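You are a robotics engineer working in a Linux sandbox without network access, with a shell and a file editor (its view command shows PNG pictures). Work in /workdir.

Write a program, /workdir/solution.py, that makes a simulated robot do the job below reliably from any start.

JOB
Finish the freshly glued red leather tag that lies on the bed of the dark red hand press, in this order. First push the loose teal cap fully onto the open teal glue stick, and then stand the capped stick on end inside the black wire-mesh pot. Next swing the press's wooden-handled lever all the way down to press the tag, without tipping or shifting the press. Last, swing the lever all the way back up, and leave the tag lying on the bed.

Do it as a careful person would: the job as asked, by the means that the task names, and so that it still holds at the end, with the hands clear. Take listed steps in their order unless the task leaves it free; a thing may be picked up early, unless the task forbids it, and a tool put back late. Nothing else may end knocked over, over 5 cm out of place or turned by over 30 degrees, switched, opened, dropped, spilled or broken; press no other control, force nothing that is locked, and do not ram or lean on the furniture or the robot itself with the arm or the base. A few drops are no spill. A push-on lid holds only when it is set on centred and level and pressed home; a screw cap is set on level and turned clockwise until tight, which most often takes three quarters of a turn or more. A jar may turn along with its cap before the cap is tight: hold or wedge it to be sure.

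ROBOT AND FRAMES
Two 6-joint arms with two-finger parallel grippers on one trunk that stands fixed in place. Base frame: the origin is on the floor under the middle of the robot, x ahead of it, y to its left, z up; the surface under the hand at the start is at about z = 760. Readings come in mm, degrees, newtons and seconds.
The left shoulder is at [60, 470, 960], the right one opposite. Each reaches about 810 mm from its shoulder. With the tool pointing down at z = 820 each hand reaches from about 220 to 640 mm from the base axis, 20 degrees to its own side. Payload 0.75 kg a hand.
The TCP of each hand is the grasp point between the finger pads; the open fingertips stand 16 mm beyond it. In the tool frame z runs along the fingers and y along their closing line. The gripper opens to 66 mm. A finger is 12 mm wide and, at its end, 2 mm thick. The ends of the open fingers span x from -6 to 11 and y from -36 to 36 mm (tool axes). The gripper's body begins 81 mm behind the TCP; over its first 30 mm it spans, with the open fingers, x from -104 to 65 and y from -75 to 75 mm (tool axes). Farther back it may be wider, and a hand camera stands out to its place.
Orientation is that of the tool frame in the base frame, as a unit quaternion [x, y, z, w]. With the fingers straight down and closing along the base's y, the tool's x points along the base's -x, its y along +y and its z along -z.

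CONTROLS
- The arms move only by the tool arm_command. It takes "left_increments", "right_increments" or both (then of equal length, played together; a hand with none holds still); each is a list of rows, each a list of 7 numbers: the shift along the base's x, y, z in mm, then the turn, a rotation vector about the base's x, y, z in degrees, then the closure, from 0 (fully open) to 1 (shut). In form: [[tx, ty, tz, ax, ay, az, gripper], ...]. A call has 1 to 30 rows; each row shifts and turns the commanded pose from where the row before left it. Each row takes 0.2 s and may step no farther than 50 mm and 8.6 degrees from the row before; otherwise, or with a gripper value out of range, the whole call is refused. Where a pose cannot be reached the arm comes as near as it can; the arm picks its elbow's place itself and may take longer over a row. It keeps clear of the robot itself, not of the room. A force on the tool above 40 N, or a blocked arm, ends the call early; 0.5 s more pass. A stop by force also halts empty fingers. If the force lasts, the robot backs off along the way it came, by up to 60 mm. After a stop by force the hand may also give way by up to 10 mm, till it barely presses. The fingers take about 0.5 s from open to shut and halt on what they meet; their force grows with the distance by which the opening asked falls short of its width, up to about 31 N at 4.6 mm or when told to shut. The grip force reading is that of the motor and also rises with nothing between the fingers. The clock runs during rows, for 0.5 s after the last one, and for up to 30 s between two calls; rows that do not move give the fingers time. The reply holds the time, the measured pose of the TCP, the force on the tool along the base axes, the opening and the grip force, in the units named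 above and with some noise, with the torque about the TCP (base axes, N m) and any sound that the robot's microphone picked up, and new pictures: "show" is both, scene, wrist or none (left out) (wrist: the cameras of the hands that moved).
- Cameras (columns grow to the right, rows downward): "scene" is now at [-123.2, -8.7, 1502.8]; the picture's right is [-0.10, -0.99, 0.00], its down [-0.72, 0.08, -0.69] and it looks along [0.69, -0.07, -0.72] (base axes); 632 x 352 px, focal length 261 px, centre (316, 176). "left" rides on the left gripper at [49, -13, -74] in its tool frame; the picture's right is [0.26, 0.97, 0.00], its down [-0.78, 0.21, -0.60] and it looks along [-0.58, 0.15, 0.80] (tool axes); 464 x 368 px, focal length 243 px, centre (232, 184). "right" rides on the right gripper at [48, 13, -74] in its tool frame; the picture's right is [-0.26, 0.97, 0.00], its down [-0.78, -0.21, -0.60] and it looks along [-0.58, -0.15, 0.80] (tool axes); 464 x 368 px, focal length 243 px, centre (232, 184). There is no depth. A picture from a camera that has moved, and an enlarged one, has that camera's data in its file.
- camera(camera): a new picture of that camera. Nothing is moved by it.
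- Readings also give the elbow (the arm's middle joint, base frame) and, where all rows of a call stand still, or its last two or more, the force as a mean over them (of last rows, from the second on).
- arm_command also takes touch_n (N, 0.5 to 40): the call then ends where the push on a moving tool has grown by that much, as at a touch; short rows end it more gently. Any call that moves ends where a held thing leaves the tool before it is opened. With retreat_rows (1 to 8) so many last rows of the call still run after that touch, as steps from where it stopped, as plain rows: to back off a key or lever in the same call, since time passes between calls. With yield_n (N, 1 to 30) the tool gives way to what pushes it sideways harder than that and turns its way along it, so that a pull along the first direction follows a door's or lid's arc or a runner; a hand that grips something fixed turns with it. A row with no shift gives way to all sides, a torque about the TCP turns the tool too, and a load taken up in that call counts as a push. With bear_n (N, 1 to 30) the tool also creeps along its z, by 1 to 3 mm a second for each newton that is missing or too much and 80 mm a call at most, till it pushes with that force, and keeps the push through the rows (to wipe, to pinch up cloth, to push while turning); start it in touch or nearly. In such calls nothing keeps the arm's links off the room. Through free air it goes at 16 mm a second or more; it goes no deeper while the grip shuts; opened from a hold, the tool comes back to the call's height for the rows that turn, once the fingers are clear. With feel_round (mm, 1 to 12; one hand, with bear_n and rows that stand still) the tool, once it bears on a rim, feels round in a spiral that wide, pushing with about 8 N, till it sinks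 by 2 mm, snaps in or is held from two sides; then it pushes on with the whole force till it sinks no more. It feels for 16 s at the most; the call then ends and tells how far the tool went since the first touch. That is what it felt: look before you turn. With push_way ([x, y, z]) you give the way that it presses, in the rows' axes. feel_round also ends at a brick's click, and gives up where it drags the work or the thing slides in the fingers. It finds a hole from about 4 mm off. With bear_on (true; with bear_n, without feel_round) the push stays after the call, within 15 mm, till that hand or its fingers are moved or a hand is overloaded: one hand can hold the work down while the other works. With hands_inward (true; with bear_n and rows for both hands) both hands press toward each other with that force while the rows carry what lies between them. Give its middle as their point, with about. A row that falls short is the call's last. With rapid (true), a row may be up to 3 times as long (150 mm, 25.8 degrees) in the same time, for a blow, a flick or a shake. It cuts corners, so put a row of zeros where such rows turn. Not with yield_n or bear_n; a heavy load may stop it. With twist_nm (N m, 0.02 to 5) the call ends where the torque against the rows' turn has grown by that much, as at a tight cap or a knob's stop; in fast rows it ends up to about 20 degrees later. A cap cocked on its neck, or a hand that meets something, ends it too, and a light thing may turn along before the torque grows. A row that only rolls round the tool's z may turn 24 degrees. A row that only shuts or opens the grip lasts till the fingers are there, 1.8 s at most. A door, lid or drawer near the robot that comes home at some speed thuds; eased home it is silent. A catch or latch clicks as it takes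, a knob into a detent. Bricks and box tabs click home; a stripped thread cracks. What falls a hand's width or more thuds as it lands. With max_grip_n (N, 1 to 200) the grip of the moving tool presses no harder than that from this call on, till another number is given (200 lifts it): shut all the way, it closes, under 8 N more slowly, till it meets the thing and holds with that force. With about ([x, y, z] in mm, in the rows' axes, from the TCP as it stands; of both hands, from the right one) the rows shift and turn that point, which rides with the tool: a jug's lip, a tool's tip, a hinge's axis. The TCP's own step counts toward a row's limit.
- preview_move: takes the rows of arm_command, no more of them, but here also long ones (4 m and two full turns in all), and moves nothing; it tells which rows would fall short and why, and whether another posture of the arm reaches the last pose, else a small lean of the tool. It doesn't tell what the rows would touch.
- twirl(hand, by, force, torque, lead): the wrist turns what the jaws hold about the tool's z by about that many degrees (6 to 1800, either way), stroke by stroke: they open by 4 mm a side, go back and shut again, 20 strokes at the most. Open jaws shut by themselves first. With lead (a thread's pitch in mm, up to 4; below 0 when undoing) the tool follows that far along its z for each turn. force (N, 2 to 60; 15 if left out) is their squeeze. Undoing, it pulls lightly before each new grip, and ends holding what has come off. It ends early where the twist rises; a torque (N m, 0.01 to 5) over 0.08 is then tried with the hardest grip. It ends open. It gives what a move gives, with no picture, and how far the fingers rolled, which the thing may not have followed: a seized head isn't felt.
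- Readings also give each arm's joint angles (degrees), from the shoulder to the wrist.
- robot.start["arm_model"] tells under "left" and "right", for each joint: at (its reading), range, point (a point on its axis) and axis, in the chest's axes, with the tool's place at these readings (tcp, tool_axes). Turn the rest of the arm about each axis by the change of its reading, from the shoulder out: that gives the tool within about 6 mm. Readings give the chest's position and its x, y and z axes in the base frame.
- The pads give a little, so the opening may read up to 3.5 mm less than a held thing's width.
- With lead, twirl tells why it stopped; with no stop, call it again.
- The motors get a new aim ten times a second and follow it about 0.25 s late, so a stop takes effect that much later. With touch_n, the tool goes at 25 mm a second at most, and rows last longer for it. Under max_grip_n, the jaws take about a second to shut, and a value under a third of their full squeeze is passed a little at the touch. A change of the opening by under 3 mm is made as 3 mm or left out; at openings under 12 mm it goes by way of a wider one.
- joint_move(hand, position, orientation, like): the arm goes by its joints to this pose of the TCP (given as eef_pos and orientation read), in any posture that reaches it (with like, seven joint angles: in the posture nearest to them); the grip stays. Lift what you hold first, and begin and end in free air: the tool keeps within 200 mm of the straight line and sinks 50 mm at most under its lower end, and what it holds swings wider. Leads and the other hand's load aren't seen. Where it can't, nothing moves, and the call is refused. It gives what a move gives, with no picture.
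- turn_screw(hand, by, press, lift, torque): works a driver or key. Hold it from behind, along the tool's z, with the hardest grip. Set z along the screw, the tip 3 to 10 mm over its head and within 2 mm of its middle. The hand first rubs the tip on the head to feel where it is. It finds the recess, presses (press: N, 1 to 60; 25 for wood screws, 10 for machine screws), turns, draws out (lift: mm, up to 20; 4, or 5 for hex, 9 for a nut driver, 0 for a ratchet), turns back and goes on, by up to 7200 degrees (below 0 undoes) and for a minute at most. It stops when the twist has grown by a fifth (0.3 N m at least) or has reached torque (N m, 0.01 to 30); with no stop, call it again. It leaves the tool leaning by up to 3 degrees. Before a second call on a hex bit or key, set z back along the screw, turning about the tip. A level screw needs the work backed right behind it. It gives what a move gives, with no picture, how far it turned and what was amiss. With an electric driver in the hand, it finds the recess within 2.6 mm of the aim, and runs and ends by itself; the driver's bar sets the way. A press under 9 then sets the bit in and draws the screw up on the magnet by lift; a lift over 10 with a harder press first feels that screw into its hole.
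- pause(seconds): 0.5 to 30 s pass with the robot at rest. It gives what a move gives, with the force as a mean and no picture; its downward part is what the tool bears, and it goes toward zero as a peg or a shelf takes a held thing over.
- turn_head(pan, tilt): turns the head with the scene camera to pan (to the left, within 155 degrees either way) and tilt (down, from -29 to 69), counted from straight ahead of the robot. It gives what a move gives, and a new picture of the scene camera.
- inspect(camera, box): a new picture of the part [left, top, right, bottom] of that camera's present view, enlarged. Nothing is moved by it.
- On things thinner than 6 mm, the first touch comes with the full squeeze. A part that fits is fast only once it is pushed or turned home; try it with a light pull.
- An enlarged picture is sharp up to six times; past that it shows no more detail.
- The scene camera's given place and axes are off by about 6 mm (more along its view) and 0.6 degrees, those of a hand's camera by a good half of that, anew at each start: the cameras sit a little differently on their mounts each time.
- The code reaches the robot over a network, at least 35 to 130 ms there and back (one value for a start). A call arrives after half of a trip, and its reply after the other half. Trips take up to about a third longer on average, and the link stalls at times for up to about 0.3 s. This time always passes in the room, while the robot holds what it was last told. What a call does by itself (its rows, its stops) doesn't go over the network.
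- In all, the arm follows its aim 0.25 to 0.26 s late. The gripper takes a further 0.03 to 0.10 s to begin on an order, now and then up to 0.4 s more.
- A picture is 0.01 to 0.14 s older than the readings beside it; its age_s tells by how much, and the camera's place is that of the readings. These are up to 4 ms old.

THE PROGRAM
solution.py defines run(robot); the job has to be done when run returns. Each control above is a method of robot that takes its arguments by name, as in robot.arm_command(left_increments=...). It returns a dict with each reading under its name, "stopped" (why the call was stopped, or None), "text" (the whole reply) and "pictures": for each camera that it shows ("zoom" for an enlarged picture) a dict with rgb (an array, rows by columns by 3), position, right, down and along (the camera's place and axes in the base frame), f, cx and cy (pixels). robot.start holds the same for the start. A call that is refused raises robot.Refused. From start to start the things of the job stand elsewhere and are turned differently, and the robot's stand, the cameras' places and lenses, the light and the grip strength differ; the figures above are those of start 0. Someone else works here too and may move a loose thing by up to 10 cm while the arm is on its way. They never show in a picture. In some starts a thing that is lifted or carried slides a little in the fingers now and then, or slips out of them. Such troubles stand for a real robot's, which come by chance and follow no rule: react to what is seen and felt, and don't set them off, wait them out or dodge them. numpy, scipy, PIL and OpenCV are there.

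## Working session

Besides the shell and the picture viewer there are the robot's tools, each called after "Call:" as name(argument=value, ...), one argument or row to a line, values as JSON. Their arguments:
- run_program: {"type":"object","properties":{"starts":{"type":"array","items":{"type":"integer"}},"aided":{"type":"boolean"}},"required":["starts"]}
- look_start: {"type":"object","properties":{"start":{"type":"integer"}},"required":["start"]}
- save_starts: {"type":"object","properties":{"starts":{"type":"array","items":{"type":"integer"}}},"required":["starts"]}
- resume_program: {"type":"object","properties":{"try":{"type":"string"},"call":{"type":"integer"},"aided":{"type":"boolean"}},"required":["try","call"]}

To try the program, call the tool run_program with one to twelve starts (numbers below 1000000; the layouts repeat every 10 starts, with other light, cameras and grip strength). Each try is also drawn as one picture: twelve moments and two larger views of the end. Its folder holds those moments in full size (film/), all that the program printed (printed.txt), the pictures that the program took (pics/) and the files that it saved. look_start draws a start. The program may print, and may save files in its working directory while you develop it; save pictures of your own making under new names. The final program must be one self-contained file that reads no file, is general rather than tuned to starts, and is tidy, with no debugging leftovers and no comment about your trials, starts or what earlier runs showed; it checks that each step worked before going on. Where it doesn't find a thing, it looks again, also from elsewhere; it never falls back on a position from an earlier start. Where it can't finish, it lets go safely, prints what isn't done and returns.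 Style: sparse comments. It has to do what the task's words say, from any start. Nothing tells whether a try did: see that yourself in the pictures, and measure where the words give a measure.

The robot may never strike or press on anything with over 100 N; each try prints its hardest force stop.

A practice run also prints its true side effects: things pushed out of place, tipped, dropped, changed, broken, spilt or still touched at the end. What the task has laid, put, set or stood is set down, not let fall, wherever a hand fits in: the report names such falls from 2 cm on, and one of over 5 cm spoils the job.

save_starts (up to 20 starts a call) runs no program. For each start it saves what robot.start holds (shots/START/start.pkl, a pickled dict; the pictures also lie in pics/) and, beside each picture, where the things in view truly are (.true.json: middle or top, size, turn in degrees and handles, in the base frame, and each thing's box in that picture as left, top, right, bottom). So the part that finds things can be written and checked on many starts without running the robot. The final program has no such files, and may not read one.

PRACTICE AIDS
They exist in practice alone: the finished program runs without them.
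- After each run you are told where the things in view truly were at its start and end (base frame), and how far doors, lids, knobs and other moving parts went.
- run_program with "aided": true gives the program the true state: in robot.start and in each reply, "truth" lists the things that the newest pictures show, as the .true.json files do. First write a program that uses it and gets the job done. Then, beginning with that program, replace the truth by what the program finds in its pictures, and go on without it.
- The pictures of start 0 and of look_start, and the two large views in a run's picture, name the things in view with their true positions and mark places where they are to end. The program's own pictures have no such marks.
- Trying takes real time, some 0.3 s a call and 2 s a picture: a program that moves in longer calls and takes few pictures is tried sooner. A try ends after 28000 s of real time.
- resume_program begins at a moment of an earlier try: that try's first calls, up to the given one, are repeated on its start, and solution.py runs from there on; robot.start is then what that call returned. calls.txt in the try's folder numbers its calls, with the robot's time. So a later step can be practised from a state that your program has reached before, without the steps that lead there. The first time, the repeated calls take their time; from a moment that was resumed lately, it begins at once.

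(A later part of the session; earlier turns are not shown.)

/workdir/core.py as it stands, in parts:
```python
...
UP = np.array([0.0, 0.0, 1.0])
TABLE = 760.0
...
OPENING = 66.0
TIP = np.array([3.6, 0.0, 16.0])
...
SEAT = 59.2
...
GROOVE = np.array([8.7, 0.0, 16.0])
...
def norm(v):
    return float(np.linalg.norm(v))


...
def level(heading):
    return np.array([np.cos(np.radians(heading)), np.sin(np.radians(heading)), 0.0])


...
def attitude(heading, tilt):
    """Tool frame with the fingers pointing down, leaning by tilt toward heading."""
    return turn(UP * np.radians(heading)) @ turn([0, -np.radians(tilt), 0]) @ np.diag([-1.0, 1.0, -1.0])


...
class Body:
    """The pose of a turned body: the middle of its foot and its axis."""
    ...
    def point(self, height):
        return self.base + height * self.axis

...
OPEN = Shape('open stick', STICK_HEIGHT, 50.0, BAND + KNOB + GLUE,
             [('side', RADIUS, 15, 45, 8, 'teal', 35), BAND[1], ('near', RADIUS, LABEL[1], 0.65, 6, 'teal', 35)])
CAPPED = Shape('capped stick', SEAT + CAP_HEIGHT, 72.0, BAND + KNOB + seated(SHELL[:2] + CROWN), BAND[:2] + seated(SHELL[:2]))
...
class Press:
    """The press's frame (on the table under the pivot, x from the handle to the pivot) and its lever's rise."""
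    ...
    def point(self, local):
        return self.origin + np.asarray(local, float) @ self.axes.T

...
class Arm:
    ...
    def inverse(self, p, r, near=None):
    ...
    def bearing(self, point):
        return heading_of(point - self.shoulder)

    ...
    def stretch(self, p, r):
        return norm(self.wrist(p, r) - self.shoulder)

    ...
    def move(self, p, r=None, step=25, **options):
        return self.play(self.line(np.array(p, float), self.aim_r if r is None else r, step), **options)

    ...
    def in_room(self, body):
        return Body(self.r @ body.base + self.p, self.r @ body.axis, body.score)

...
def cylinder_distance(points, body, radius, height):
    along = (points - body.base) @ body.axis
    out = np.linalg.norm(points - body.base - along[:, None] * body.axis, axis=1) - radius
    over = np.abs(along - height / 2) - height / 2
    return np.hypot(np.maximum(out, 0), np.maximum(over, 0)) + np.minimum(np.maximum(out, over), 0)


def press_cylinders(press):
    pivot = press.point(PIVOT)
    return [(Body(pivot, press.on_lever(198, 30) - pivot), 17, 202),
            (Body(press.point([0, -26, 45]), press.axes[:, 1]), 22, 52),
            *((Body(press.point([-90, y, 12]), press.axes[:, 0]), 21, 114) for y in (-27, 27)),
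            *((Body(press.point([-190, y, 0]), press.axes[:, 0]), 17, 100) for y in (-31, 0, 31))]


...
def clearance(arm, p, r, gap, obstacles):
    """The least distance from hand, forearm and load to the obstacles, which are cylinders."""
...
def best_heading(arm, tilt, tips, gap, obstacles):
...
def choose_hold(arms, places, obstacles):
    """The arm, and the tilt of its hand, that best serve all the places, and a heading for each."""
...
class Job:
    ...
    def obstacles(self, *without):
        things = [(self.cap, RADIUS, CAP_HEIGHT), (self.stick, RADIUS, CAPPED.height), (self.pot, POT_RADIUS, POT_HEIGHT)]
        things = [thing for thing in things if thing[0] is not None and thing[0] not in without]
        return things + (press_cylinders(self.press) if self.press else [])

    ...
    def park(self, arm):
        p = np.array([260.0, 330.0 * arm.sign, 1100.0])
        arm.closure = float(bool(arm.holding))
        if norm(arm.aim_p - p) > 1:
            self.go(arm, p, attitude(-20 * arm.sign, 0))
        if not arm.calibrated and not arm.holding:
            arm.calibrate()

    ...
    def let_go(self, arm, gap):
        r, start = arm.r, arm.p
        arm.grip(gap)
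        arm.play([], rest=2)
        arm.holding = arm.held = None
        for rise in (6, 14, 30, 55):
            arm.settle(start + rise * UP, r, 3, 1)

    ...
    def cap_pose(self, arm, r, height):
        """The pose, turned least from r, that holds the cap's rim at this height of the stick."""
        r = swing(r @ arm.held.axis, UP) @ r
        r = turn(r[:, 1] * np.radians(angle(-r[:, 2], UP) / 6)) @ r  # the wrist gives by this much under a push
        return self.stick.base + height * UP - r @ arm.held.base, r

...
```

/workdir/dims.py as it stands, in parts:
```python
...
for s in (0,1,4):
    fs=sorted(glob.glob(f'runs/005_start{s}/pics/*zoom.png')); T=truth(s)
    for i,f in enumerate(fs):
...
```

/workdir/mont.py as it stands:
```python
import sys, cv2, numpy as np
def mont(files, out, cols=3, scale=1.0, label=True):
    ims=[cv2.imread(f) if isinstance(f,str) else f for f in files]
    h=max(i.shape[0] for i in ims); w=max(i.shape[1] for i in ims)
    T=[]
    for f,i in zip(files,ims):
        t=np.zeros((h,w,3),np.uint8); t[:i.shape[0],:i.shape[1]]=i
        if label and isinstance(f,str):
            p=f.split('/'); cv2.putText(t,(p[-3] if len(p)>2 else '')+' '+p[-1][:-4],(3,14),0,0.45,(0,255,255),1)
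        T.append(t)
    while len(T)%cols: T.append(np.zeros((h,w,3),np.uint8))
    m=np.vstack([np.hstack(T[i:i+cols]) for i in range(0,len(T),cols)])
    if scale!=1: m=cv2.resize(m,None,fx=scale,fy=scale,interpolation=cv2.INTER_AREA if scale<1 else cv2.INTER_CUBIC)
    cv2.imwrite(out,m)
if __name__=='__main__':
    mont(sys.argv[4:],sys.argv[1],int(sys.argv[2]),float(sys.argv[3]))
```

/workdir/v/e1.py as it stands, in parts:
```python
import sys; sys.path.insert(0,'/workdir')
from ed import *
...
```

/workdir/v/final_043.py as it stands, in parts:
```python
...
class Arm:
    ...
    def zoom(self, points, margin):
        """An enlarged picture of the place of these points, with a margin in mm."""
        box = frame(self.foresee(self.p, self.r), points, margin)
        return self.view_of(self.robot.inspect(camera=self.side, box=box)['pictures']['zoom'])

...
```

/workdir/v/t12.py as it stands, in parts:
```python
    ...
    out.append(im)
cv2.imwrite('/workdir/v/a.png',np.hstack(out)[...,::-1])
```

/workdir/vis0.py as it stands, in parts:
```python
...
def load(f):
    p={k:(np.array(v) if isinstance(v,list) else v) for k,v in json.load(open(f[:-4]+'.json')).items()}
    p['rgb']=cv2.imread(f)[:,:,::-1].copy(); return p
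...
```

Call:
run_program(
  starts=[4012,4023,4034,4045,4056,4067,4078,4089,4090,4101,4117,4125],
)

```text
start 4012: the program ran to its end; ended at 196 s after 158 calls; force stops 0; side effects: none; picture: runs/044_start4012/film.png
truly, at the start (base frame, mm): glue stick middle [478.0, -99.0, 797.0], turned -105.0 degrees; tool pot middle [566.0, -23.0, 809.0], turned -150.0 degrees; press lever middle [491.0, 100.0, 902.0], turned to -48.0 degrees (shut -48.0, open 1.0); red leather blank middle [498.0, 100.0, 791.0], turned -90.0 degrees; glue cap middle [430.0, -150.0, 770.0], turned -90.0 degrees; embossing press middle [467.0, 100.0, 792.0], turned -90.0 degrees; torn envelope middle [547.0, -190.0, 782.0], turned -90.0 degrees
truly, at the end (base frame, mm): glue stick middle [579.0, -8.0, 801.0], turned -106.0 degrees; tool pot middle [566.0, -23.0, 809.0], turned -150.0 degrees; press lever middle [491.0, 100.0, 902.0], turned to -48.0 degrees (shut -48.0, open 1.0); microfibre cloth middle [387.0, 483.0, 763.0], its own corners [[265.0, 609.0, 763.0], [260.0, 370.0, 764.0], [502.0, 363.0, 763.0], [506.0, 601.0, 763.0]], 100% lying open; eyelet pot lid middle [549.0, -411.0, 788.0], turned -90.0 degrees; purple gem jar middle [542.0, -247.0, 782.0], turned -90.0 degrees; gold star snap box middle [557.0, -355.0, 773.0], turned -91.0 degrees; red leather blank middle [498.0, 100.0, 791.0], turned -90.0 degrees; ribbon slide middle [557.0, -302.0, 763.0], turned -90.0 degrees
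truly, parts that move: press lever turns from -48 (shut) to 1 (open) degrees: -48 at the start, -48 to 0.3 on the way, -48 at the end; organiser lid turns from 0 (shut) to 144 (open) degrees: 144.1 at the start, 144.1 to 144.1 on the way, 144.1 at the end
Done: the capped stick stands in the pot and the tag is pressed.

start 4023: the program ran to its end; ended at 189 s after 153 calls; force stops 0; side effects: none; picture: runs/044_start4023/film.png
truly, at the start (base frame, mm): glue stick middle [465.0, -86.0, 797.0], turned 156.0 degrees; tool pot middle [589.0, -89.0, 809.0], turned -29.0 degrees; press lever middle [491.0, 100.0, 902.0], turned to -48.0 degrees (shut -48.0, open 1.0); glue cap middle [430.0, -150.0, 770.0], turned -90.0 degrees; red leather blank middle [498.0, 100.0, 791.0], turned -90.0 degrees; embossing press middle [467.0, 100.0, 792.0], turned -90.0 degrees; torn envelope middle [547.0, -190.0, 782.0], turned -90.0 degrees
truly, at the end (base frame, mm): glue stick middle [605.0, -79.0, 801.0], turned 150.0 degrees; tool pot middle [589.0, -89.0, 809.0], turned -29.0 degrees; press lever middle [491.0, 100.0, 902.0], turned to -48.0 degrees (shut -48.0, open 1.0); microfibre cloth middle [387.0, 483.0, 763.0], its own corners [[265.0, 609.0, 763.0], [260.0, 370.0, 764.0], [502.0, 363.0, 763.0], [506.0, 601.0, 763.0]], 100% lying open; eyelet pot lid middle [549.0, -411.0, 788.0], turned -90.0 degrees; purple gem jar middle [542.0, -247.0, 782.0], turned -90.0 degrees; gold star snap box middle [557.0, -355.0, 773.0], turned -91.0 degrees; red leather blank middle [498.0, 100.0, 791.0], turned -90.0 degrees
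truly, parts that move: press lever turns from -48 (shut) to 1 (open) degrees: -48 at the start, -48 to 0.3 on the way, -48 at the end; teal setter grip slides from 0 (shut) to 40 (open) mm: -0 at the start, -0 to -0 on the way, -0 at the end; red setter grip slides from 0 (shut) to 40 (open) mm: -0 at the start, -0 to -0 on the way, -0 at the end; organiser lid turns from 0 (shut) to 144 (open) degrees: 144.1 at the start, 144.1 to 144.1 on the way, 144.1 at the end
Done: the capped stick stands in the pot and the tag is pressed.

start 4034: the program ran to its end; ended at 190 s after 156 calls; force stops 0; side effects: none; picture: runs/044_start4034/film.png
truly, at the start (base frame, mm): glue stick middle [372.0, -107.0, 797.0], turned -122.0 degrees; tool pot middle [509.0, -94.0, 809.0], turned 0.0 degrees; press lever middle [491.0, 50.0, 902.0], turned to -48.0 degrees (shut -48.0, open 1.0); glue cap middle [430.0, -200.0, 770.0], turned -90.0 degrees; red leather blank middle [498.0, 50.0, 791.0], turned -90.0 degrees; embossing press middle [467.0, 50.0, 792.0], turned -90.0 degrees; torn envelope middle [547.0, -240.0, 782.0], turned -90.0 degrees; purple gem jar middle [542.0, -297.0, 782.0], turned -90.0 degrees; topaz gem jar middle [562.0, -297.0, 782.0], turned -90.0 degrees; amber gem jar middle [582.0, -297.0, 782.0], turned -90.0 degrees; ribbon slide middle [557.0, -352.0, 763.0], turned -90.0 degrees; mauve gem jar middle [602.0, -297.0, 782.0], turned -90.0 degrees
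truly, at the end (base frame, mm): glue stick middle [519.0, -87.0, 801.0], turned -130.0 degrees; tool pot middle [509.0, -94.0, 809.0], turned 0.0 degrees; press lever middle [491.0, 50.0, 902.0], turned to -48.0 degrees (shut -48.0, open 1.0); microfibre cloth middle [387.0, 433.0, 763.0], its own corners [[265.0, 559.0, 763.0], [260.0, 320.0, 764.0], [502.0, 313.0, 763.0], [506.0, 551.0, 763.0]], 100% lying open; purple gem jar middle [542.0, -297.0, 782.0], turned -90.0 degrees; glue cap middle [519.0, -87.0, 833.0], turned -88.0 degrees; torn envelope middle [547.0, -240.0, 782.0], turned -90.0 degrees; topaz gem jar middle [562.0, -297.0, 782.0], turned -90.0 degrees; gold star snap box middle [557.0, -405.0, 773.0], turned -91.0 degrees; ribbon slide middle [557.0, -352.0, 763.0], turned -90.0 degrees
truly, parts that move: press lever turns from -48 (shut) to 1 (open) degrees: -48 at the start, -48 to 0.3 on the way, -48 at the end; teal setter grip slides from 0 (shut) to 40 (open) mm: -0 at the start, -0 to -0 on the way, -0 at the end; red setter grip slides from 0 (shut) to 40 (open) mm: -0 at the start, -0 to -0 on the way, -0 at the end; organiser lid turns from 0 (shut) to 144 (open) degrees: 144.1 at the start, 144.1 to 144.1 on the way, 144.1 at the end
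Done: the capped stick stands in the pot and the tag is pressed.

start 4045: the program ran to its end; ended at 197 s after 154 calls; force stops 0; side effects: none; picture: runs/044_start4045/film.png
truly, at the start (base frame, mm): glue stick middle [356.0, 16.0, 797.0], turned -97.0 degrees; tool pot middle [534.0, 11.0, 809.0], turned 151.0 degrees; press lever middle [541.0, 150.0, 902.0], turned to -48.0 degrees (shut -48.0, open 1.0); glue cap middle [480.0, -100.0, 770.0], turned -90.0 degrees; red leather blank middle [548.0, 150.0, 791.0], turned -90.0 degrees; embossing press middle [517.0, 150.0, 792.0], turned -90.0 degrees; torn envelope middle [597.0, -140.0, 782.0], turned -90.0 degrees
truly, at the end (base frame, mm): glue stick middle [551.0, -5.0, 801.0], turned -83.0 degrees; tool pot middle [534.0, 11.0, 809.0], turned 151.0 degrees; press lever middle [541.0, 150.0, 902.0], turned to -48.0 degrees (shut -48.0, open 1.0); microfibre cloth middle [437.0, 533.0, 763.0], its own corners [[315.0, 659.0, 763.0], [310.0, 420.0, 764.0], [552.0, 413.0, 763.0], [556.0, 652.0, 763.0]], 100% lying open
truly, parts that move: press lever turns from -48 (shut) to 1 (open) degrees: -48 at the start, -48 to 0.3 on the way, -48 at the end; teal setter grip slides from 0 (shut) to 40 (open) mm: -0 at the start, -0 to -0 on the way, -0 at the end; red setter grip slides from 0 (shut) to 40 (open) mm: -0 at the start, -0 to -0 on the way, -0 at the end
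Done: the capped stick stands in the pot and the tag is pressed.

start 4056: the program ran to its end; ended at 190 s after 163 calls; force stops 0; side effects: none; picture: runs/044_start4056/film.png
truly, at the start (base frame, mm): glue stick middle [354.0, 52.0, 797.0], turned 40.0 degrees; tool pot middle [507.0, 0.0, 809.0], turned 11.0 degrees; press lever middle [491.0, 150.0, 902.0], turned to -48.0 degrees (shut -48.0, open 1.0); glue cap middle [430.0, -100.0, 770.0], turned -90.0 degrees; red leather blank middle [498.0, 150.0, 791.0], turned -90.0 degrees; embossing press middle [467.0, 150.0, 792.0], turned -90.0 degrees; torn envelope middle [547.0, -140.0, 782.0], turned -90.0 degrees; purple gem jar middle [542.0, -197.0, 782.0], turned -90.0 degrees; topaz gem jar middle [562.0, -197.0, 782.0], turned -90.0 degrees; amber gem jar middle [582.0, -197.0, 782.0], turned -90.0 degrees
truly, at the end (base frame, mm): glue stick middle [521.0, -15.0, 801.0], turned 50.0 degrees; tool pot middle [507.0, 0.0, 809.0], turned 11.0 degrees; press lever middle [491.0, 150.0, 902.0], turned to -48.0 degrees (shut -48.0, open 1.0); microfibre cloth middle [387.0, 533.0, 763.0], its own corners [[265.0, 659.0, 763.0], [260.0, 420.0, 764.0], [502.0, 413.0, 763.0], [506.0, 652.0, 763.0]], 100% lying open; red leather blank middle [498.0, 150.0, 791.0], turned -90.0 degrees; embossing press middle [467.0, 150.0, 792.0], turned -90.0 degrees; gold star snap box middle [557.0, -305.0, 773.0], turned -91.0 degrees
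truly, parts that move: press lever turns from -48 (shut) to 1 (open) degrees: -48 at the start, -48 to 0.3 on the way, -48 at the end; teal setter grip slides from 0 (shut) to 40 (open) mm: -0 at the start, -0 to -0 on the way, -0 at the end; red setter grip slides from 0 (shut) to 40 (open) mm: -0 at the start, -0 to -0 on the way, -0 at the end; organiser lid turns from 0 (shut) to 144 (open) degrees: 144.1 at the start, 144.1 to 144.1 on the way, 144.1 at the end
Done: the capped stick stands in the pot and the tag is pressed.

start 4067: the program ran to its end; ended at 193 s after 157 calls; force stops 0; side effects: none; picture: runs/044_start4067/film.png
truly, at the start (base frame, mm): glue stick middle [309.0, -57.0, 797.0], turned -66.0 degrees; tool pot middle [649.0, 154.0, 809.0], turned -123.0 degrees; press lever middle [491.0, 200.0, 902.0], turned to -48.0 degrees (shut -48.0, open 1.0); glue cap middle [430.0, -50.0, 770.0], turned -90.0 degrees; red leather blank middle [498.0, 200.0, 791.0], turned -90.0 degrees; embossing press middle [467.0, 200.0, 792.0], turned -90.0 degrees; torn envelope middle [547.0, -90.0, 782.0], turned -90.0 degrees; purple gem jar middle [542.0, -147.0, 782.0], turned -90.0 degrees; topaz gem jar middle [562.0, -147.0, 782.0], turned -90.0 degrees; amber gem jar middle [582.0, -147.0, 782.0], turned -90.0 degrees; ribbon slide middle [557.0, -202.0, 763.0], turned -90.0 degrees
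truly, at the end (base frame, mm): glue stick middle [666.0, 145.0, 801.0], turned -28.0 degrees; tool pot middle [649.0, 154.0, 809.0], turned -123.0 degrees; press lever middle [491.0, 200.0, 902.0], turned to -48.0 degrees (shut -48.0, open 1.0); red leather blank middle [498.0, 200.0, 791.0], turned -90.0 degrees; embossing press middle [467.0, 200.0, 792.0], turned -90.0 degrees; eyelet pot lid middle [549.0, -311.0, 788.0], turned -90.0 degrees; microfibre cloth middle [387.0, 583.0, 763.0], its own corners [[265.0, 709.0, 763.0], [260.0, 470.0, 764.0], [502.0, 463.0, 763.0], [506.0, 702.0, 763.0]], 100% lying open; gold star snap box middle [557.0, -255.0, 773.0], turned -91.0 degrees
truly, parts that move: press lever turns from -48 (shut) to 1 (open) degrees: -48 at the start, -48 to 0.3 on the way, -48 at the end; red setter grip slides from 0 (shut) to 40 (open) mm: -0 at the start, -0 to -0 on the way, -0 at the end; teal setter grip slides from 0 (shut) to 40 (open) mm: -0 at the start, -0 to -0 on the way, -0 at the end
Done: the capped stick stands in the pot and the tag is pressed.

start 4078: the program ran to its end; ended at 186 s after 145 calls; force stops 0; side effects: none; picture: runs/044_start4078/film.png
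truly, at the start (base frame, mm): glue stick middle [353.0, -113.0, 797.0], turned 70.0 degrees; tool pot middle [454.0, -46.0, 809.0], turned 67.0 degrees; press lever middle [491.0, 100.0, 902.0], turned to -48.0 degrees (shut -48.0, open 1.0); glue cap middle [430.0, -150.0, 770.0], turned -90.0 degrees; red leather blank middle [498.0, 100.0, 791.0], turned -90.0 degrees; embossing press middle [467.0, 100.0, 792.0], turned -90.0 degrees; torn envelope middle [547.0, -190.0, 782.0], turned -90.0 degrees; purple gem jar middle [542.0, -247.0, 782.0], turned -90.0 degrees; topaz gem jar middle [562.0, -247.0, 782.0], turned -90.0 degrees
truly, at the end (base frame, mm): glue stick middle [461.0, -39.0, 801.0], turned 69.0 degrees; tool pot middle [454.0, -46.0, 809.0], turned 67.0 degrees; press lever middle [491.0, 100.0, 902.0], turned to -48.0 degrees (shut -48.0, open 1.0); microfibre cloth middle [387.0, 483.0, 763.0], its own corners [[265.0, 609.0, 763.0], [260.0, 370.0, 764.0], [502.0, 363.0, 763.0], [506.0, 601.0, 763.0]], 100% lying open; eyelet pot lid middle [549.0, -411.0, 788.0], turned -90.0 degrees; purple gem jar middle [542.0, -247.0, 782.0], turned -90.0 degrees; gold star snap box middle [557.0, -355.0, 773.0], turned -91.0 degrees; glue cap middle [461.0, -39.0, 833.0], turned -81.0 degrees; ribbon slide middle [557.0, -302.0, 763.0], turned -90.0 degrees; topaz gem jar middle [562.0, -247.0, 782.0], turned -90.0 degrees; red leather blank middle [498.0, 100.0, 791.0], turned -90.0 degrees
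truly, parts that move: press lever turns from -48 (shut) to 1 (open) degrees: -48 at the start, -48 to 0.3 on the way, -48 at the end; teal setter grip slides from 0 (shut) to 40 (open) mm: -0 at the start, -0 to -0 on the way, -0 at the end
Done: the capped stick stands in the pot and the tag is pressed.

start 4089: the program ran to its end; ended at 203 s after 165 calls; force stops 0; side effects: none; picture: runs/044_start4089/film.png
truly, at the start (base frame, mm): glue stick middle [417.0, -35.0, 797.0], turned 123.0 degrees; tool pot middle [582.0, -33.0, 809.0], turned -3.0 degrees; press lever middle [491.0, 100.0, 902.0], turned to -48.0 degrees (shut -48.0, open 1.0); glue cap middle [430.0, -150.0, 770.0], turned -90.0 degrees; red leather blank middle [498.0, 100.0, 791.0], turned -90.0 degrees; embossing press middle [467.0, 100.0, 792.0], turned -90.0 degrees; torn envelope middle [547.0, -190.0, 782.0], turned -90.0 degrees; purple gem jar middle [542.0, -247.0, 782.0], turned -90.0 degrees
truly, at the end (base frame, mm): glue stick middle [596.0, -20.0, 801.0], turned 132.0 degrees; tool pot middle [579.0, -34.0, 809.0], turned -2.0 degrees; press lever middle [491.0, 100.0, 902.0], turned to -48.0 degrees (shut -48.0, open 1.0); microfibre cloth middle [387.0, 483.0, 763.0], its own corners [[265.0, 609.0, 763.0], [260.0, 370.0, 764.0], [502.0, 363.0, 763.0], [506.0, 601.0, 763.0]], 100% lying open; eyelet pot lid middle [549.0, -411.0, 788.0], turned -90.0 degrees; purple gem jar middle [542.0, -247.0, 782.0], turned -90.0 degrees; gold star snap box middle [557.0, -355.0, 773.0], turned -91.0 degrees; red leather blank middle [498.0, 100.0, 791.0], turned -90.0 degrees
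truly, parts that move: press lever turns from -48 (shut) to 1 (open) degrees: -48 at the start, -48 to 0.3 on the way, -48 at the end; teal setter grip slides from 0 (shut) to 40 (open) mm: -0 at the start, -0 to -0 on the way, -0 at the end; red setter grip slides from 0 (shut) to 40 (open) mm: -0 at the start, -0 to -0 on the way, -0 at the end; organiser lid turns from 0 (shut) to 144 (open) degrees: 144.1 at the start, 144.1 to 144.1 on the way, 144.1 at the end
Done: the capped stick stands in the pot and the tag is pressed.

start 4090: the program ran to its end; ended at 203 s after 174 calls; force stops 0; side effects: none; picture: runs/044_start4090/film.png
truly, at the start (base frame, mm): glue stick middle [470.0, -64.0, 797.0], turned 147.0 degrees; tool pot middle [571.0, -29.0, 809.0], turned 40.0 degrees; press lever middle [491.0, 100.0, 902.0], turned to -48.0 degrees (shut -48.0, open 1.0); glue cap middle [430.0, -150.0, 770.0], turned -90.0 degrees; red leather blank middle [498.0, 100.0, 791.0], turned -90.0 degrees; embossing press middle [467.0, 100.0, 792.0], turned -90.0 degrees; torn envelope middle [547.0, -190.0, 782.0], turned -90.0 degrees
truly, at the end (base frame, mm): glue stick middle [587.0, -19.0, 801.0], turned 145.0 degrees; tool pot middle [571.0, -31.0, 809.0], turned 39.0 degrees; press lever middle [491.0, 100.0, 902.0], turned to -48.0 degrees (shut -48.0, open 1.0); microfibre cloth middle [387.0, 483.0, 763.0], its own corners [[265.0, 609.0, 763.0], [260.0, 370.0, 764.0], [502.0, 363.0, 763.0], [506.0, 601.0, 763.0]], 100% lying open; purple gem jar middle [542.0, -247.0, 782.0], turned -90.0 degrees; eyelet pot lid middle [549.0, -411.0, 788.0], turned -90.0 degrees; gold star snap box middle [557.0, -355.0, 773.0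], turned -91.0 degrees
truly, parts that move: press lever turns from -48 (shut) to 1 (open) degrees: -48 at the start, -48 to 0.3 on the way, -48 at the end; organiser lid turns from 0 (shut) to 144 (open) degrees: 144.1 at the start, 144.1 to 144.1 on the way, 144.1 at the end; red setter grip slides from 0 (shut) to 40 (open) mm: -0 at the start, -0 to -0 on the way, -0 at the end
Done: the capped stick stands in the pot and the tag is pressed.

start 4101: the program ran to its end; ended at 194 s after 153 calls; force stops 0; side effects: none; picture: runs/044_start4101/film.png
truly, at the start (base frame, mm): glue stick middle [336.0, -11.0, 797.0], turned -54.0 degrees; tool pot middle [524.0, -69.0, 809.0], turned -160.0 degrees; press lever middle [491.0, 100.0, 902.0], turned to -48.0 degrees (shut -48.0, open 1.0); glue cap middle [430.0, -150.0, 770.0], turned -90.0 degrees; red leather blank middle [498.0, 100.0, 791.0], turned -90.0 degrees; embossing press middle [467.0, 100.0, 792.0], turned -90.0 degrees; torn envelope middle [547.0, -190.0, 782.0], turned -90.0 degrees; topaz gem jar middle [562.0, -247.0, 782.0], turned -90.0 degrees
truly, at the end (base frame, mm): glue stick middle [536.0, -60.0, 801.0], turned -72.0 degrees; tool pot middle [524.0, -69.0, 809.0], turned -160.0 degrees; press lever middle [491.0, 100.0, 902.0], turned to -48.0 degrees (shut -48.0, open 1.0); microfibre cloth middle [387.0, 483.0, 763.0], its own corners [[265.0, 609.0, 763.0], [260.0, 370.0, 764.0], [502.0, 363.0, 763.0], [506.0, 601.0, 763.0]], 100% lying open; eyelet pot lid middle [549.0, -411.0, 788.0], turned -90.0 degrees; purple gem jar middle [542.0, -247.0, 782.0], turned -90.0 degrees; gold star snap box middle [557.0, -355.0, 773.0], turned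 -91.0 degrees; ribbon slide middle [557.0, -302.0, 763.0], turned -90.0 degrees
truly, parts that move: press lever turns from -48 (shut) to 1 (open) degrees: -48 at the start, -48 to 0.3 on the way, -48 at the end; teal setter grip slides from 0 (shut) to 40 (open) mm: -0 at the start, -0 to -0 on the way, -0 at the end; red setter grip slides from 0 (shut) to 40 (open) mm: -0 at the start, -0 to -0 on the way, -0 at the end; organiser lid turns from 0 (shut) to 144 (open) degrees: 144.1 at the start, 144.1 to 144.1 on the way, 144.1 at the end
Done: the capped stick stands in the pot and the tag is pressed.

start 4117: the program ran to its end; ended at 182 s after 149 calls; force stops 0; side effects: none; picture: runs/044_start4117/film.png
truly, at the start (base frame, mm): glue stick middle [309.0, -57.0, 797.0], turned -66.0 degrees; tool pot middle [649.0, 154.0, 809.0], turned -123.0 degrees; press lever middle [491.0, 200.0, 902.0], turned to -48.0 degrees (shut -48.0, open 1.0); red leather blank middle [498.0, 200.0, 791.0], turned -90.0 degrees; glue cap middle [430.0, -50.0, 770.0], turned -90.0 degrees; embossing press middle [467.0, 200.0, 792.0], turned -90.0 degrees; gilding wax lid middle [600.0, 430.0, 778.0], turned -90.0 degrees; gilding wax tin middle [600.0, 430.0, 770.0], turned -90.0 degrees; torn envelope middle [547.0, -90.0, 782.0], turned -90.0 degrees; purple gem jar middle [542.0, -147.0, 782.0], turned -90.0 degrees; microfibre cloth middle [387.0, 583.0, 763.0], its own corners [[265.0, 709.0, 763.0], [260.0, 470.0, 764.0], [502.0, 463.0, 763.0], [506.0, 702.0, 763.0]], 100% lying open; topaz gem jar middle [562.0, -147.0, 782.0], turned -90.0 degrees; amber gem jar middle [582.0, -147.0, 782.0], turned -90.0 degrees; ribbon slide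 middle [557.0, -202.0, 763.0], turned -90.0 degrees; finishing sponge middle [610.0, 550.0, 776.0]; mauve gem jar middle [602.0, -147.0, 782.0], turned -90.0 degrees
truly, at the end (base frame, mm): glue stick middle [670.0, 144.0, 801.0], turned -29.0 degrees; tool pot middle [649.0, 154.0, 809.0], turned -123.0 degrees; press lever middle [491.0, 200.0, 902.0], turned to -48.0 degrees (shut -48.0, open 1.0); red leather blank middle [498.0, 200.0, 791.0], turned -90.0 degrees; embossing press middle [467.0, 200.0, 792.0], turned -90.0 degrees; eyelet pot lid middle [549.0, -311.0, 788.0], turned -90.0 degrees; microfibre cloth middle [387.0, 583.0, 763.0], its own corners [[265.0, 709.0, 763.0], [260.0, 470.0, 764.0], [502.0, 463.0, 763.0], [506.0, 702.0, 763.0]], 100% lying open; gold star snap box middle [557.0, -255.0, 773.0], turned -91.0 degrees
truly, parts that move: press lever turns from -48 (shut) to 1 (open) degrees: -48 at the start, -48 to 0.3 on the way, -48 at the end; teal setter grip slides from 0 (shut) to 40 (open) mm: -0 at the start, -0 to -0 on the way, -0 at the end; organiser lid turns from 0 (shut) to 144 (open) degrees: 144.1 at the start, 144.1 to 144.1 on the way, 144.1 at the end; red setter grip slides from 0 (shut) to 40 (open) mm: -0 at the start, -0 to -0 on the way, -0 at the end
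Done: the capped stick stands in the pot and the tag is pressed.

start 4125: the program ran to its end; ended at 188 s after 151 calls; force stops 0; side effects: none; picture: runs/044_start4125/film.png
truly, at the start (base frame, mm): glue stick middle [356.0, 16.0, 797.0], turned -97.0 degrees; tool pot middle [534.0, 11.0, 809.0], turned 151.0 degrees; press lever middle [541.0, 150.0, 902.0], turned to -48.0 degrees (shut -48.0, open 1.0); red leather blank middle [548.0, 150.0, 791.0], turned -90.0 degrees; embossing press middle [517.0, 150.0, 792.0], turned -90.0 degrees; glue cap middle [480.0, -100.0, 770.0], turned -90.0 degrees
truly, at the end (base frame, mm): glue stick middle [552.0, -6.0, 801.0], turned -84.0 degrees; tool pot middle [534.0, 11.0, 809.0], turned 151.0 degrees; press lever middle [541.0, 150.0, 902.0], turned to -48.0 degrees (shut -48.0, open 1.0); microfibre cloth middle [437.0, 533.0, 763.0], its own corners [[315.0, 659.0, 763.0], [310.0, 420.0, 764.0], [552.0, 413.0, 763.0], [556.0, 652.0, 763.0]], 100% lying open
truly, parts that move: press lever turns from -48 (shut) to 1 (open) degrees: -48 at the start, -48 to 0.3 on the way, -48 at the end; teal setter grip slides from 0 (shut) to 40 (open) mm: -0 at the start, -0 to -0 on the way, -0 at the end
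Done: the capped stick stands in the pot and the tag is pressed.
```

```bash
cd /workdir && cat > v/ends.py <<'E'
import cv2,glob,sys,json,numpy as np
sys.path.insert(0,'/workdir')
from mont import mont
ims=[]
for d in sorted(glob.glob(f'/workdir/runs/{sys.argv[1]}_*')):
    fs=sorted(glob.glob(d+'/pics/*zoom.png'))
    im=cv2.imread(fs[-1]); h,w=im.shape[:2]; im=im[:,w//2-130:w//2+130].copy()
    cv2.putText(im,d.split('start')[1],(3,24),0,0.8,(0,255,255),2); ims.append(im)
mont(ims,'/workdir/v/a.png',6,0.75)
E
python3 v/ends.py 044
```

```text
(no output)
```

View /workdir/v/a.png

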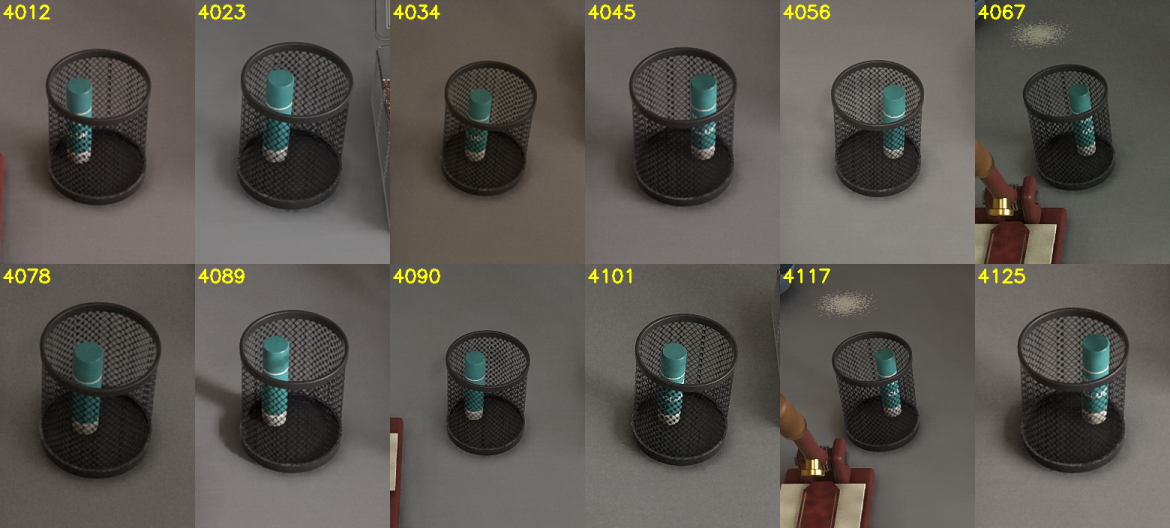

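Call:
run_program(
  starts=[226,230,237],
)

```text
start 226: the program ran to its end; ended at 176 s after 146 calls; force stops 0; side effects: none; picture: runs/045_start226/film.png
truly, at the start (base frame, mm): glue stick middle [354.0, 52.0, 797.0], turned 40.0 degrees; tool pot middle [507.0, 0.0, 809.0], turned 11.0 degrees; press lever middle [491.0, 150.0, 902.0], turned to -48.0 degrees (shut -48.0, open 1.0); glue cap middle [430.0, -100.0, 770.0], turned -90.0 degrees; red leather blank middle [498.0, 150.0, 791.0], turned -90.0 degrees; embossing press middle [467.0, 150.0, 792.0], turned -90.0 degrees; torn envelope middle [547.0, -140.0, 782.0], turned -90.0 degrees; purple gem jar middle [542.0, -197.0, 782.0], turned -90.0 degrees; topaz gem jar middle [562.0, -197.0, 782.0], turned -90.0 degrees; amber gem jar middle [582.0, -197.0, 782.0], turned -90.0 degrees
truly, at the end (base frame, mm): glue stick middle [515.0, 15.0, 801.0], turned 27.0 degrees; tool pot middle [507.0, 0.0, 809.0], turned 11.0 degrees; press lever middle [491.0, 150.0, 902.0], turned to -48.0 degrees (shut -48.0, open 1.0); microfibre cloth middle [387.0, 533.0, 763.0], its own corners [[265.0, 659.0, 763.0], [260.0, 420.0, 764.0], [502.0, 413.0, 763.0], [506.0, 651.0, 763.0]], 100% lying open; red leather blank middle [498.0, 150.0, 791.0], turned -90.0 degrees; eyelet pot lid middle [549.0, -361.0, 788.0], turned -90.0 degrees; embossing press middle [467.0, 150.0, 792.0], turned -90.0 degrees; gold star snap box middle [557.0, -305.0, 773.0], turned -91.0 degrees
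truly, parts that move: press lever turns from -48 (shut) to 1 (open) degrees: -48 at the start, -48 to 0.3 on the way, -48 at the end; organiser lid turns from 0 (shut) to 144 (open) degrees: 144.1 at the start, 144.1 to 144.1 on the way, 144.1 at the end
Done: the capped stick stands in the pot and the tag is pressed.

start 230: the program ran to its end; ended at 177 s after 148 calls; force stops 0; side effects: none; picture: runs/045_start230/film.png
truly, at the start (base frame, mm): glue stick middle [470.0, -64.0, 797.0], turned 147.0 degrees; tool pot middle [571.0, -29.0, 809.0], turned 40.0 degrees; press lever middle [491.0, 100.0, 902.0], turned to -48.0 degrees (shut -48.0, open 1.0); glue cap middle [430.0, -150.0, 770.0], turned -90.0 degrees; red leather blank middle [498.0, 100.0, 791.0], turned -90.0 degrees; embossing press middle [467.0, 100.0, 792.0], turned -90.0 degrees; torn envelope middle [547.0, -190.0, 782.0], turned -90.0 degrees
truly, at the end (base frame, mm): glue stick middle [586.0, -13.0, 801.0], turned 152.0 degrees; tool pot middle [568.0, -28.0, 809.0], turned 39.0 degrees; press lever middle [491.0, 100.0, 902.0], turned to -48.0 degrees (shut -48.0, open 1.0); microfibre cloth middle [387.0, 483.0, 763.0], its own corners [[265.0, 609.0, 763.0], [260.0, 370.0, 764.0], [502.0, 363.0, 763.0], [506.0, 601.0, 763.0]], 100% lying open; purple gem jar middle [542.0, -247.0, 782.0], turned -90.0 degrees; gold star snap box middle [557.0, -355.0, 773.0], turned -91.0 degrees
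truly, parts that move: press lever turns from -48 (shut) to 1 (open) degrees: -48 at the start, -48 to 0.3 on the way, -48 at the end; organiser lid turns from 0 (shut) to 144 (open) degrees: 144.1 at the start, 144.1 to 144.1 on the way, 144.1 at the end; teal setter grip slides from 0 (shut) to 40 (open) mm: -0 at the start, -0 to -0 on the way, -0 at the end
Done: the capped stick stands in the pot and the tag is pressed.

start 237: the program ran to its end; ended at 180 s after 150 calls; force stops 0; side effects: none; picture: runs/045_start237/film.png
truly, at the start (base frame, mm): glue stick middle [309.0, -57.0, 797.0], turned -66.0 degrees; tool pot middle [649.0, 154.0, 809.0], turned -123.0 degrees; press lever middle [491.0, 200.0, 902.0], turned to -48.0 degrees (shut -48.0, open 1.0); red leather blank middle [498.0, 200.0, 791.0], turned -90.0 degrees; glue cap middle [430.0, -50.0, 770.0], turned -90.0 degrees; embossing press middle [467.0, 200.0, 792.0], turned -90.0 degrees; torn envelope middle [547.0, -90.0, 782.0], turned -90.0 degrees; purple gem jar middle [542.0, -147.0, 782.0], turned -90.0 degrees; topaz gem jar middle [562.0, -147.0, 782.0], turned -90.0 degrees; amber gem jar middle [582.0, -147.0, 782.0], turned -90.0 degrees; gilding wax lid middle [600.0, 430.0, 778.0], turned -90.0 degrees; ribbon slide middle [557.0, -202.0, 763.0], turned -90.0 degrees
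truly, at the end (base frame, mm): glue stick middle [671.0, 145.0, 801.0], turned -29.0 degrees; tool pot middle [649.0, 154.0, 809.0], turned -123.0 degrees; press lever middle [491.0, 200.0, 902.0], turned to -48.0 degrees (shut -48.0, open 1.0); red leather blank middle [498.0, 200.0, 791.0], turned -90.0 degrees; embossing press middle [467.0, 200.0, 792.0], turned -90.0 degrees; microfibre cloth middle [387.0, 583.0, 763.0], its own corners [[265.0, 709.0, 763.0], [260.0, 470.0, 764.0], [502.0, 463.0, 763.0], [506.0, 702.0, 763.0]], 100% lying open; gold star snap box middle [557.0, -255.0, 773.0], turned -91.0 degrees
truly, parts that move: press lever turns from -48 (shut) to 1 (open) degrees: -48 at the start, -48 to 0.3 on the way, -48 at the end; red setter grip slides from 0 (shut) to 40 (open) mm: -0 at the start, -0 to -0 on the way, -0 at the end; teal setter grip slides from 0 (shut) to 40 (open) mm: -0 at the start, -0 to -0 on the way, -0 at the end
Done: the capped stick stands in the pot and the tag is pressed.
```

```bash
cd /workdir && cat > v/sweep.py <<'E'
import sys,pickle,glob; sys.path.insert(0,'/workdir')
from core import *
import core
from multiprocessing import Pool
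class R: start=pickle.load(open(sorted(glob.glob('/workdir/shots/*/start.pkl'))[0],'rb'))
arms=[Arm(R,'left'),Arm(R,'right')]
def potcost(a):
    px,py,x,y,sx,sy=a
    press=Press([px+PO,py,TABLE],np.eye(3)); pot=Body([x,y,TABLE],UP); stick=Body([sx,sy,TABLE],UP)
    obs=press_cylinders(press)
    if min(cylinder_distance(np.array([[x,y,TABLE+10.]]),*o)[0] for o in obs)<55: return None
    def tips(arm): return [pot.point(h)+15*level(arm.bearing(pot.base)) for h in (76,185)]
    opts=[choose_hold([arm],[([stick.point(72),stick.point(130)],50),(tips(arm),28)],obs) for arm in arms]
    c,arm,tilt,_=min(opts,key=lambda o:o[0])
    cost,h=best_heading(arm,tilt,tips(arm),28,obs)
    r=attitude(h,tilt)
    return arm.side[0],tilt,cost,max(arm.stretch(t-r@TIP,r) for t in tips(arm))
PO=float(sys.argv[1])
if __name__=='__main__':
    for px,py in ((467,100),(517,200)):
        ys=list(range(py-50,py-330,-30)); xs=list(range(740,440,-30))
        jobs=[(px,py,x,y,px-100,py-160) for x in xs for y in ys]
        with Pool(8) as p: res=p.map(potcost,jobs)
        print('press',px,py); print('     '+''.join(f'{y:>12}' for y in ys))
        for i,x in enumerate(xs):
            print(x,' ',''.join('           .' if r is None else f'{r[0]}{r[1]}/{r[2]:.0f}/{r[3]:.0f}'.rjust(12) for r in res[i*len(ys):(i+1)*len(ys)]))
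E
grep -m1 '\] survey' runs/042_start241/notes.txt; nproc; time python3 v/sweep.py 83
```

```text
[8] survey open stick [ 429.98 -154.83  760.  ] [334.75 -16.84 760.  ] [521.25 -72.98 760.  ] [546.23  93.48 760.  ]
2
press 467 100
               50          20         -10         -40         -70        -100        -130        -160        -190        -220
740    l46/450/675 l46/534/691 r46/563/697 r46/477/681 r46/396/665 r46/320/651 r46/248/637 r46/181/625 r46/119/613  r46/63/602
710    l46/319/651 l46/405/667 r46/434/672 r46/347/656 r46/263/640 r46/184/625 r46/110/611  r46/40/598   r46/6/586  r40/24/595
680    l46/189/626 l46/278/643 r46/309/649 r46/218/632 r46/132/615  r46/50/600   r46/6/585   r40/8/592   r40/4/579   r35/6/586
650     l46/62/602 l46/154/620 r46/185/625  r46/92/608   r46/8/591  r40/24/595   r40/5/580   r35/6/584   r30/7/589   r30/4/577
620              .  l46/68/599  r46/64/603   r46/6/584   r40/7/587   r35/7/588   r30/8/591   r30/4/577   r30/0/563   r24/3/574
590              .           .   r46/5/580   r40/5/582   r35/5/581   r30/5/583   r30/1/567   r24/3/574   r18/5/583   r18/2/571
560              .           .   r40/4/579   r35/4/577   r30/4/577   r24/5/582   r24/0/566   r18/2/573   r12/5/581   r12/1/568
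530              .           .   r35/3/575   r30/3/574   r24/4/577   r18/5/582   r18/0/565   r12/2/571   r12/0/557   r12/0/543
500              .           .   r30/3/573   r24/3/576   r18/4/579   r12/5/583   r12/0/565   r12/0/548   r12/0/533   r12/0/518
470              .           .   r24/3/577   r18/4/578   r12/5/581   r12/0/561   r12/0/543   r12/0/526   r12/0/510   r12/0/495
press 517 200
              150         120          90          60          30           0         -30         -60         -90        -120
740    l46/203/629 l46/272/642 l46/362/658 l46/483/673 l46/562/689 r46/592/702 r46/505/686 r46/423/670 r46/345/655 r46/271/642
710     l46/76/602 l46/151/619 l46/231/633 l46/327/648 l46/396/664 r46/465/678 r46/375/661 r46/290/645 r46/210/630 r46/134/616
680     l40/55/599  l46/62/601 l46/125/608 l46/193/624 l46/265/640 r46/340/655 r46/248/637 r46/160/621  r46/77/605   r46/8/590
650              .           . l40/108/610  l46/90/599 l46/123/614 r46/217/631 r46/122/614  r46/32/596  r40/52/600   r40/6/585
620              .           .  l40/44/598  l40/49/595  l46/17/593  r46/97/609   r46/8/590  r40/12/593  r35/17/594   r35/4/578
590              .           .  l35/19/589   l35/9/590  l40/10/590   r46/6/587   r40/7/588   r35/7/587   r35/2/570   r30/2/572
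560              .           .   l24/7/588   l35/0/565   l35/6/584   r40/6/585   r35/6/583   r35/0/565   r30/0/565   r24/2/571
530              .           .   l18/7/588   l24/6/584   l30/5/581   r35/5/582   r30/5/580   r24/6/584   r24/0/565   r18/2/571
500              .           .   l12/7/589   l24/0/563   l24/5/582   r30/5/580   r24/5/582   r24/0/563   r18/0/566   r18/0/548
470              .           .   l12/1/568   l18/0/565   l24/0/563   r24/6/584   r24/0/563   r18/0/565   r18/0/545   r18/0/527
real	0m21.803s
user	0m41.960s
sys	0m0.269s
```

```bash
cd /workdir && cat > v/dry.py <<'E'
"""Kinematic dry run of the planning layer on random layouts (vision and contacts stubbed)."""
import sys,pickle,glob; sys.path.insert(0,'/workdir')
import core
from core import *
from multiprocessing import Pool
class R: start=pickle.load(open(sorted(glob.glob('/workdir/shots/*/start.pkl'))[0],'rb'))
class DA(Arm):
    def calibrate(s): s.calibrated=True
    def play(s,poses,rest=0,may_stop=False,**k):
        s.gap=max(OPENING*(1-s.closure),19 if s.closure==1 else 0)
        for p,r in poses:
            st=s.stretch(p,r); s.job.log(s,p,r,st)
            s.q=s.inverse(p,r); s.p,s.r=p,r; s.aim_p,s.aim_r=p,r
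        return True
    def steer(s,p,r,step=8,**k): return s.move(p,r)
    def settle(s,p,r,*a,**k): return s.move(p,r)
    def trace(s,poses,start,bias,**k): return s.play([(p,r) for p,r in poses if (p+r@GROOVE)[2]>TABLE+50+37.5])
    def lower(s,d): return s.move(s.p-(s.in_room(s.held).base[2]-TABLE-4)*UP)
    def zoom(s,*a): return None
core.hollow=lambda *a:False
core.clutter=lambda *a:0
class DJ(Job):
    def __init__(s):
        s.arms=[DA(R,'left'),DA(R,'right')]; s.failures=0; s.seated=s.pressed=False; s.rec={}; s.step=''; s.overview=None
        for a in s.arms: a.job=s
    def log(s,arm,p,r,st):
        skip=[s.cap,s.stick] if s.step=='cap' else [s.stick]
        obs=s.obstacles(*skip)
        if s.step=='pot': obs=obs[1:] if norm((p-s.pot.base)[:2])<75 else obs
        if s.step=='lever': obs=obs[:1]
        c=clearance(arm,p,r,arm.gap,obs); a,b,_=s.rec.get(s.step,(999,0,0)); s.rec[s.step]=(int(min(a,c)),int(max(b,st)),arm.side[0])
    def sight(s,arm,shape,g): return g
    follow=sight
    def feel(s,arm): pass
    def follow_pot(s,arm,g,span): return g
    def follow_press(s,arm,g,span): return g
    def fit_cap(s,arm,r):
        arm.settle(*s.cap_pose(arm,r,SEAT)); s.let_go(arm,45); s.shape=CAPPED; s.seated=True
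def layout(seed):
    g=np.random.default_rng(seed)
    while True:
        px,py=g.choice([417,467,467,517]),g.choice([0,50,100,100,150,200,250])
        cap=np.array([px-37,py-250.]); stick=np.array([px,py])+g.uniform([-190,-330],[60,-80]); pot=np.array([px,py])+g.uniform([-100,-260],[220,-30])
        press=Press([px+83,py,TABLE],np.eye(3)); press.handle=1; obs=press_cylinders(press)
        d=lambda v:min(cylinder_distance(np.array([[*v,TABLE+10.]]),*o)[0] for o in obs)
        sh=lambda v:min(norm(v-[60,470]),norm(v-[60,-470]))
        org=lambda v,m:v[0]>px+60-m and v[1]<py-270+m
        if d(pot)>65 and d(stick)>40 and norm(stick-cap)>62 and norm(pot-cap)>90 and norm(pot-stick)>95 and sh(pot)<700 and sh(stick)<700 and not org(pot,60) and not org(stick,35) and stick[0]>px+83-290: return press,cap,stick,pot
def one(seed):
    press,cap,stick,pot=layout(seed); j=DJ(); j.press=press; j.shape=OPEN
    j.cap,j.stick,j.pot=(Body([*v,TABLE],UP) for v in (cap,stick,pot)); err=''
    try:
        for name,f in (('cap',j.cap_stick),('pot',j.stand_in_pot),('lever',j.work_lever)):
            for a in j.arms: j.park(a)
            j.step=name; f()
            for a in j.arms: j.park(a)
    except Trouble as t: err=f'{j.step}: {t}'
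    return seed,press.origin[:2].astype(int),stick.astype(int),pot.astype(int),j.rec,err
if __name__=='__main__':
    with Pool(2) as p: res=p.map(one,range(int(sys.argv[1]),int(sys.argv[2])))
    bad=[r for r in res if r[5] or any(c<6 or s>604 for k,(c,s,_) in r[4].items() if k)]
    print(len(bad),'of',len(res))
    for r in bad[:25]: r[4].pop('',0); print(*r)
E
time python3 v/dry.py 0 200
```

```text
12 of 200
4 [600 100] [569   2] [473 -19] {'cap': (16, 623, 'r'), 'pot': (7, 591, 'r'), 'lever': (69, 586, 'l')} 
33 [600 200] [ 527 -124] [585  39] {'cap': (33, 569, 'r'), 'pot': (27, 606, 'l'), 'lever': (149, 581, 'l')} 
34 [600   0] [ 404 -162] [ 617 -194] {'cap': (40, 454, 'r'), 'pot': (50, 570, 'r'), 'lever': (160, 631, 'r')} 
40 [600   0] [ 419 -197] [ 590 -172] {'cap': (31, 452, 'r'), 'pot': (50, 556, 'r'), 'lever': (136, 631, 'r')} 
41 [550 150] [ 294 -148] [576  25] {'cap': (77, 499, 'r'), 'pot': (1, 594, 'l'), 'lever': (143, 572, 'l')} 
87 [600   0] [ 376 -146] [ 519 -130] {'cap': (41, 452, 'r'), 'pot': (41, 564, 'r'), 'lever': (71, 631, 'r')} 
108 [600   0] [ 446 -106] [ 558 -117] {'cap': (19, 524, 'r'), 'pot': (43, 558, 'r'), 'lever': (90, 631, 'r')} 
122 [500 100] [ 420 -211] [607  52] {'cap': (161, 436, 'r'), 'pot': (31, 620, 'l'), 'lever': (162, 571, 'l')} 
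154 [600   0] [ 458 -111] [ 703 -209] {'cap': (18, 525, 'r'), 'pot': (41, 585, 'r'), 'lever': (219, 631, 'r')} 
155 [500 100] [ 412 -228] [599  64] {'cap': (161, 432, 'r'), 'pot': (28, 632, 'l'), 'lever': (155, 571, 'l')} 
158 [600   0] [ 353 -312] [ 549 -145] {'cap': (32, 452, 'r'), 'pot': (41, 558, 'r'), 'lever': (96, 631, 'r')} 
173 [600 250] [551 141] [452  91] {'cap': (0, 596, 'l'), 'pot': (25, 595, 'l'), 'lever': (90, 559, 'l')} 
real	1m20.881s
user	2m38.815s
sys	0m0.185s
```

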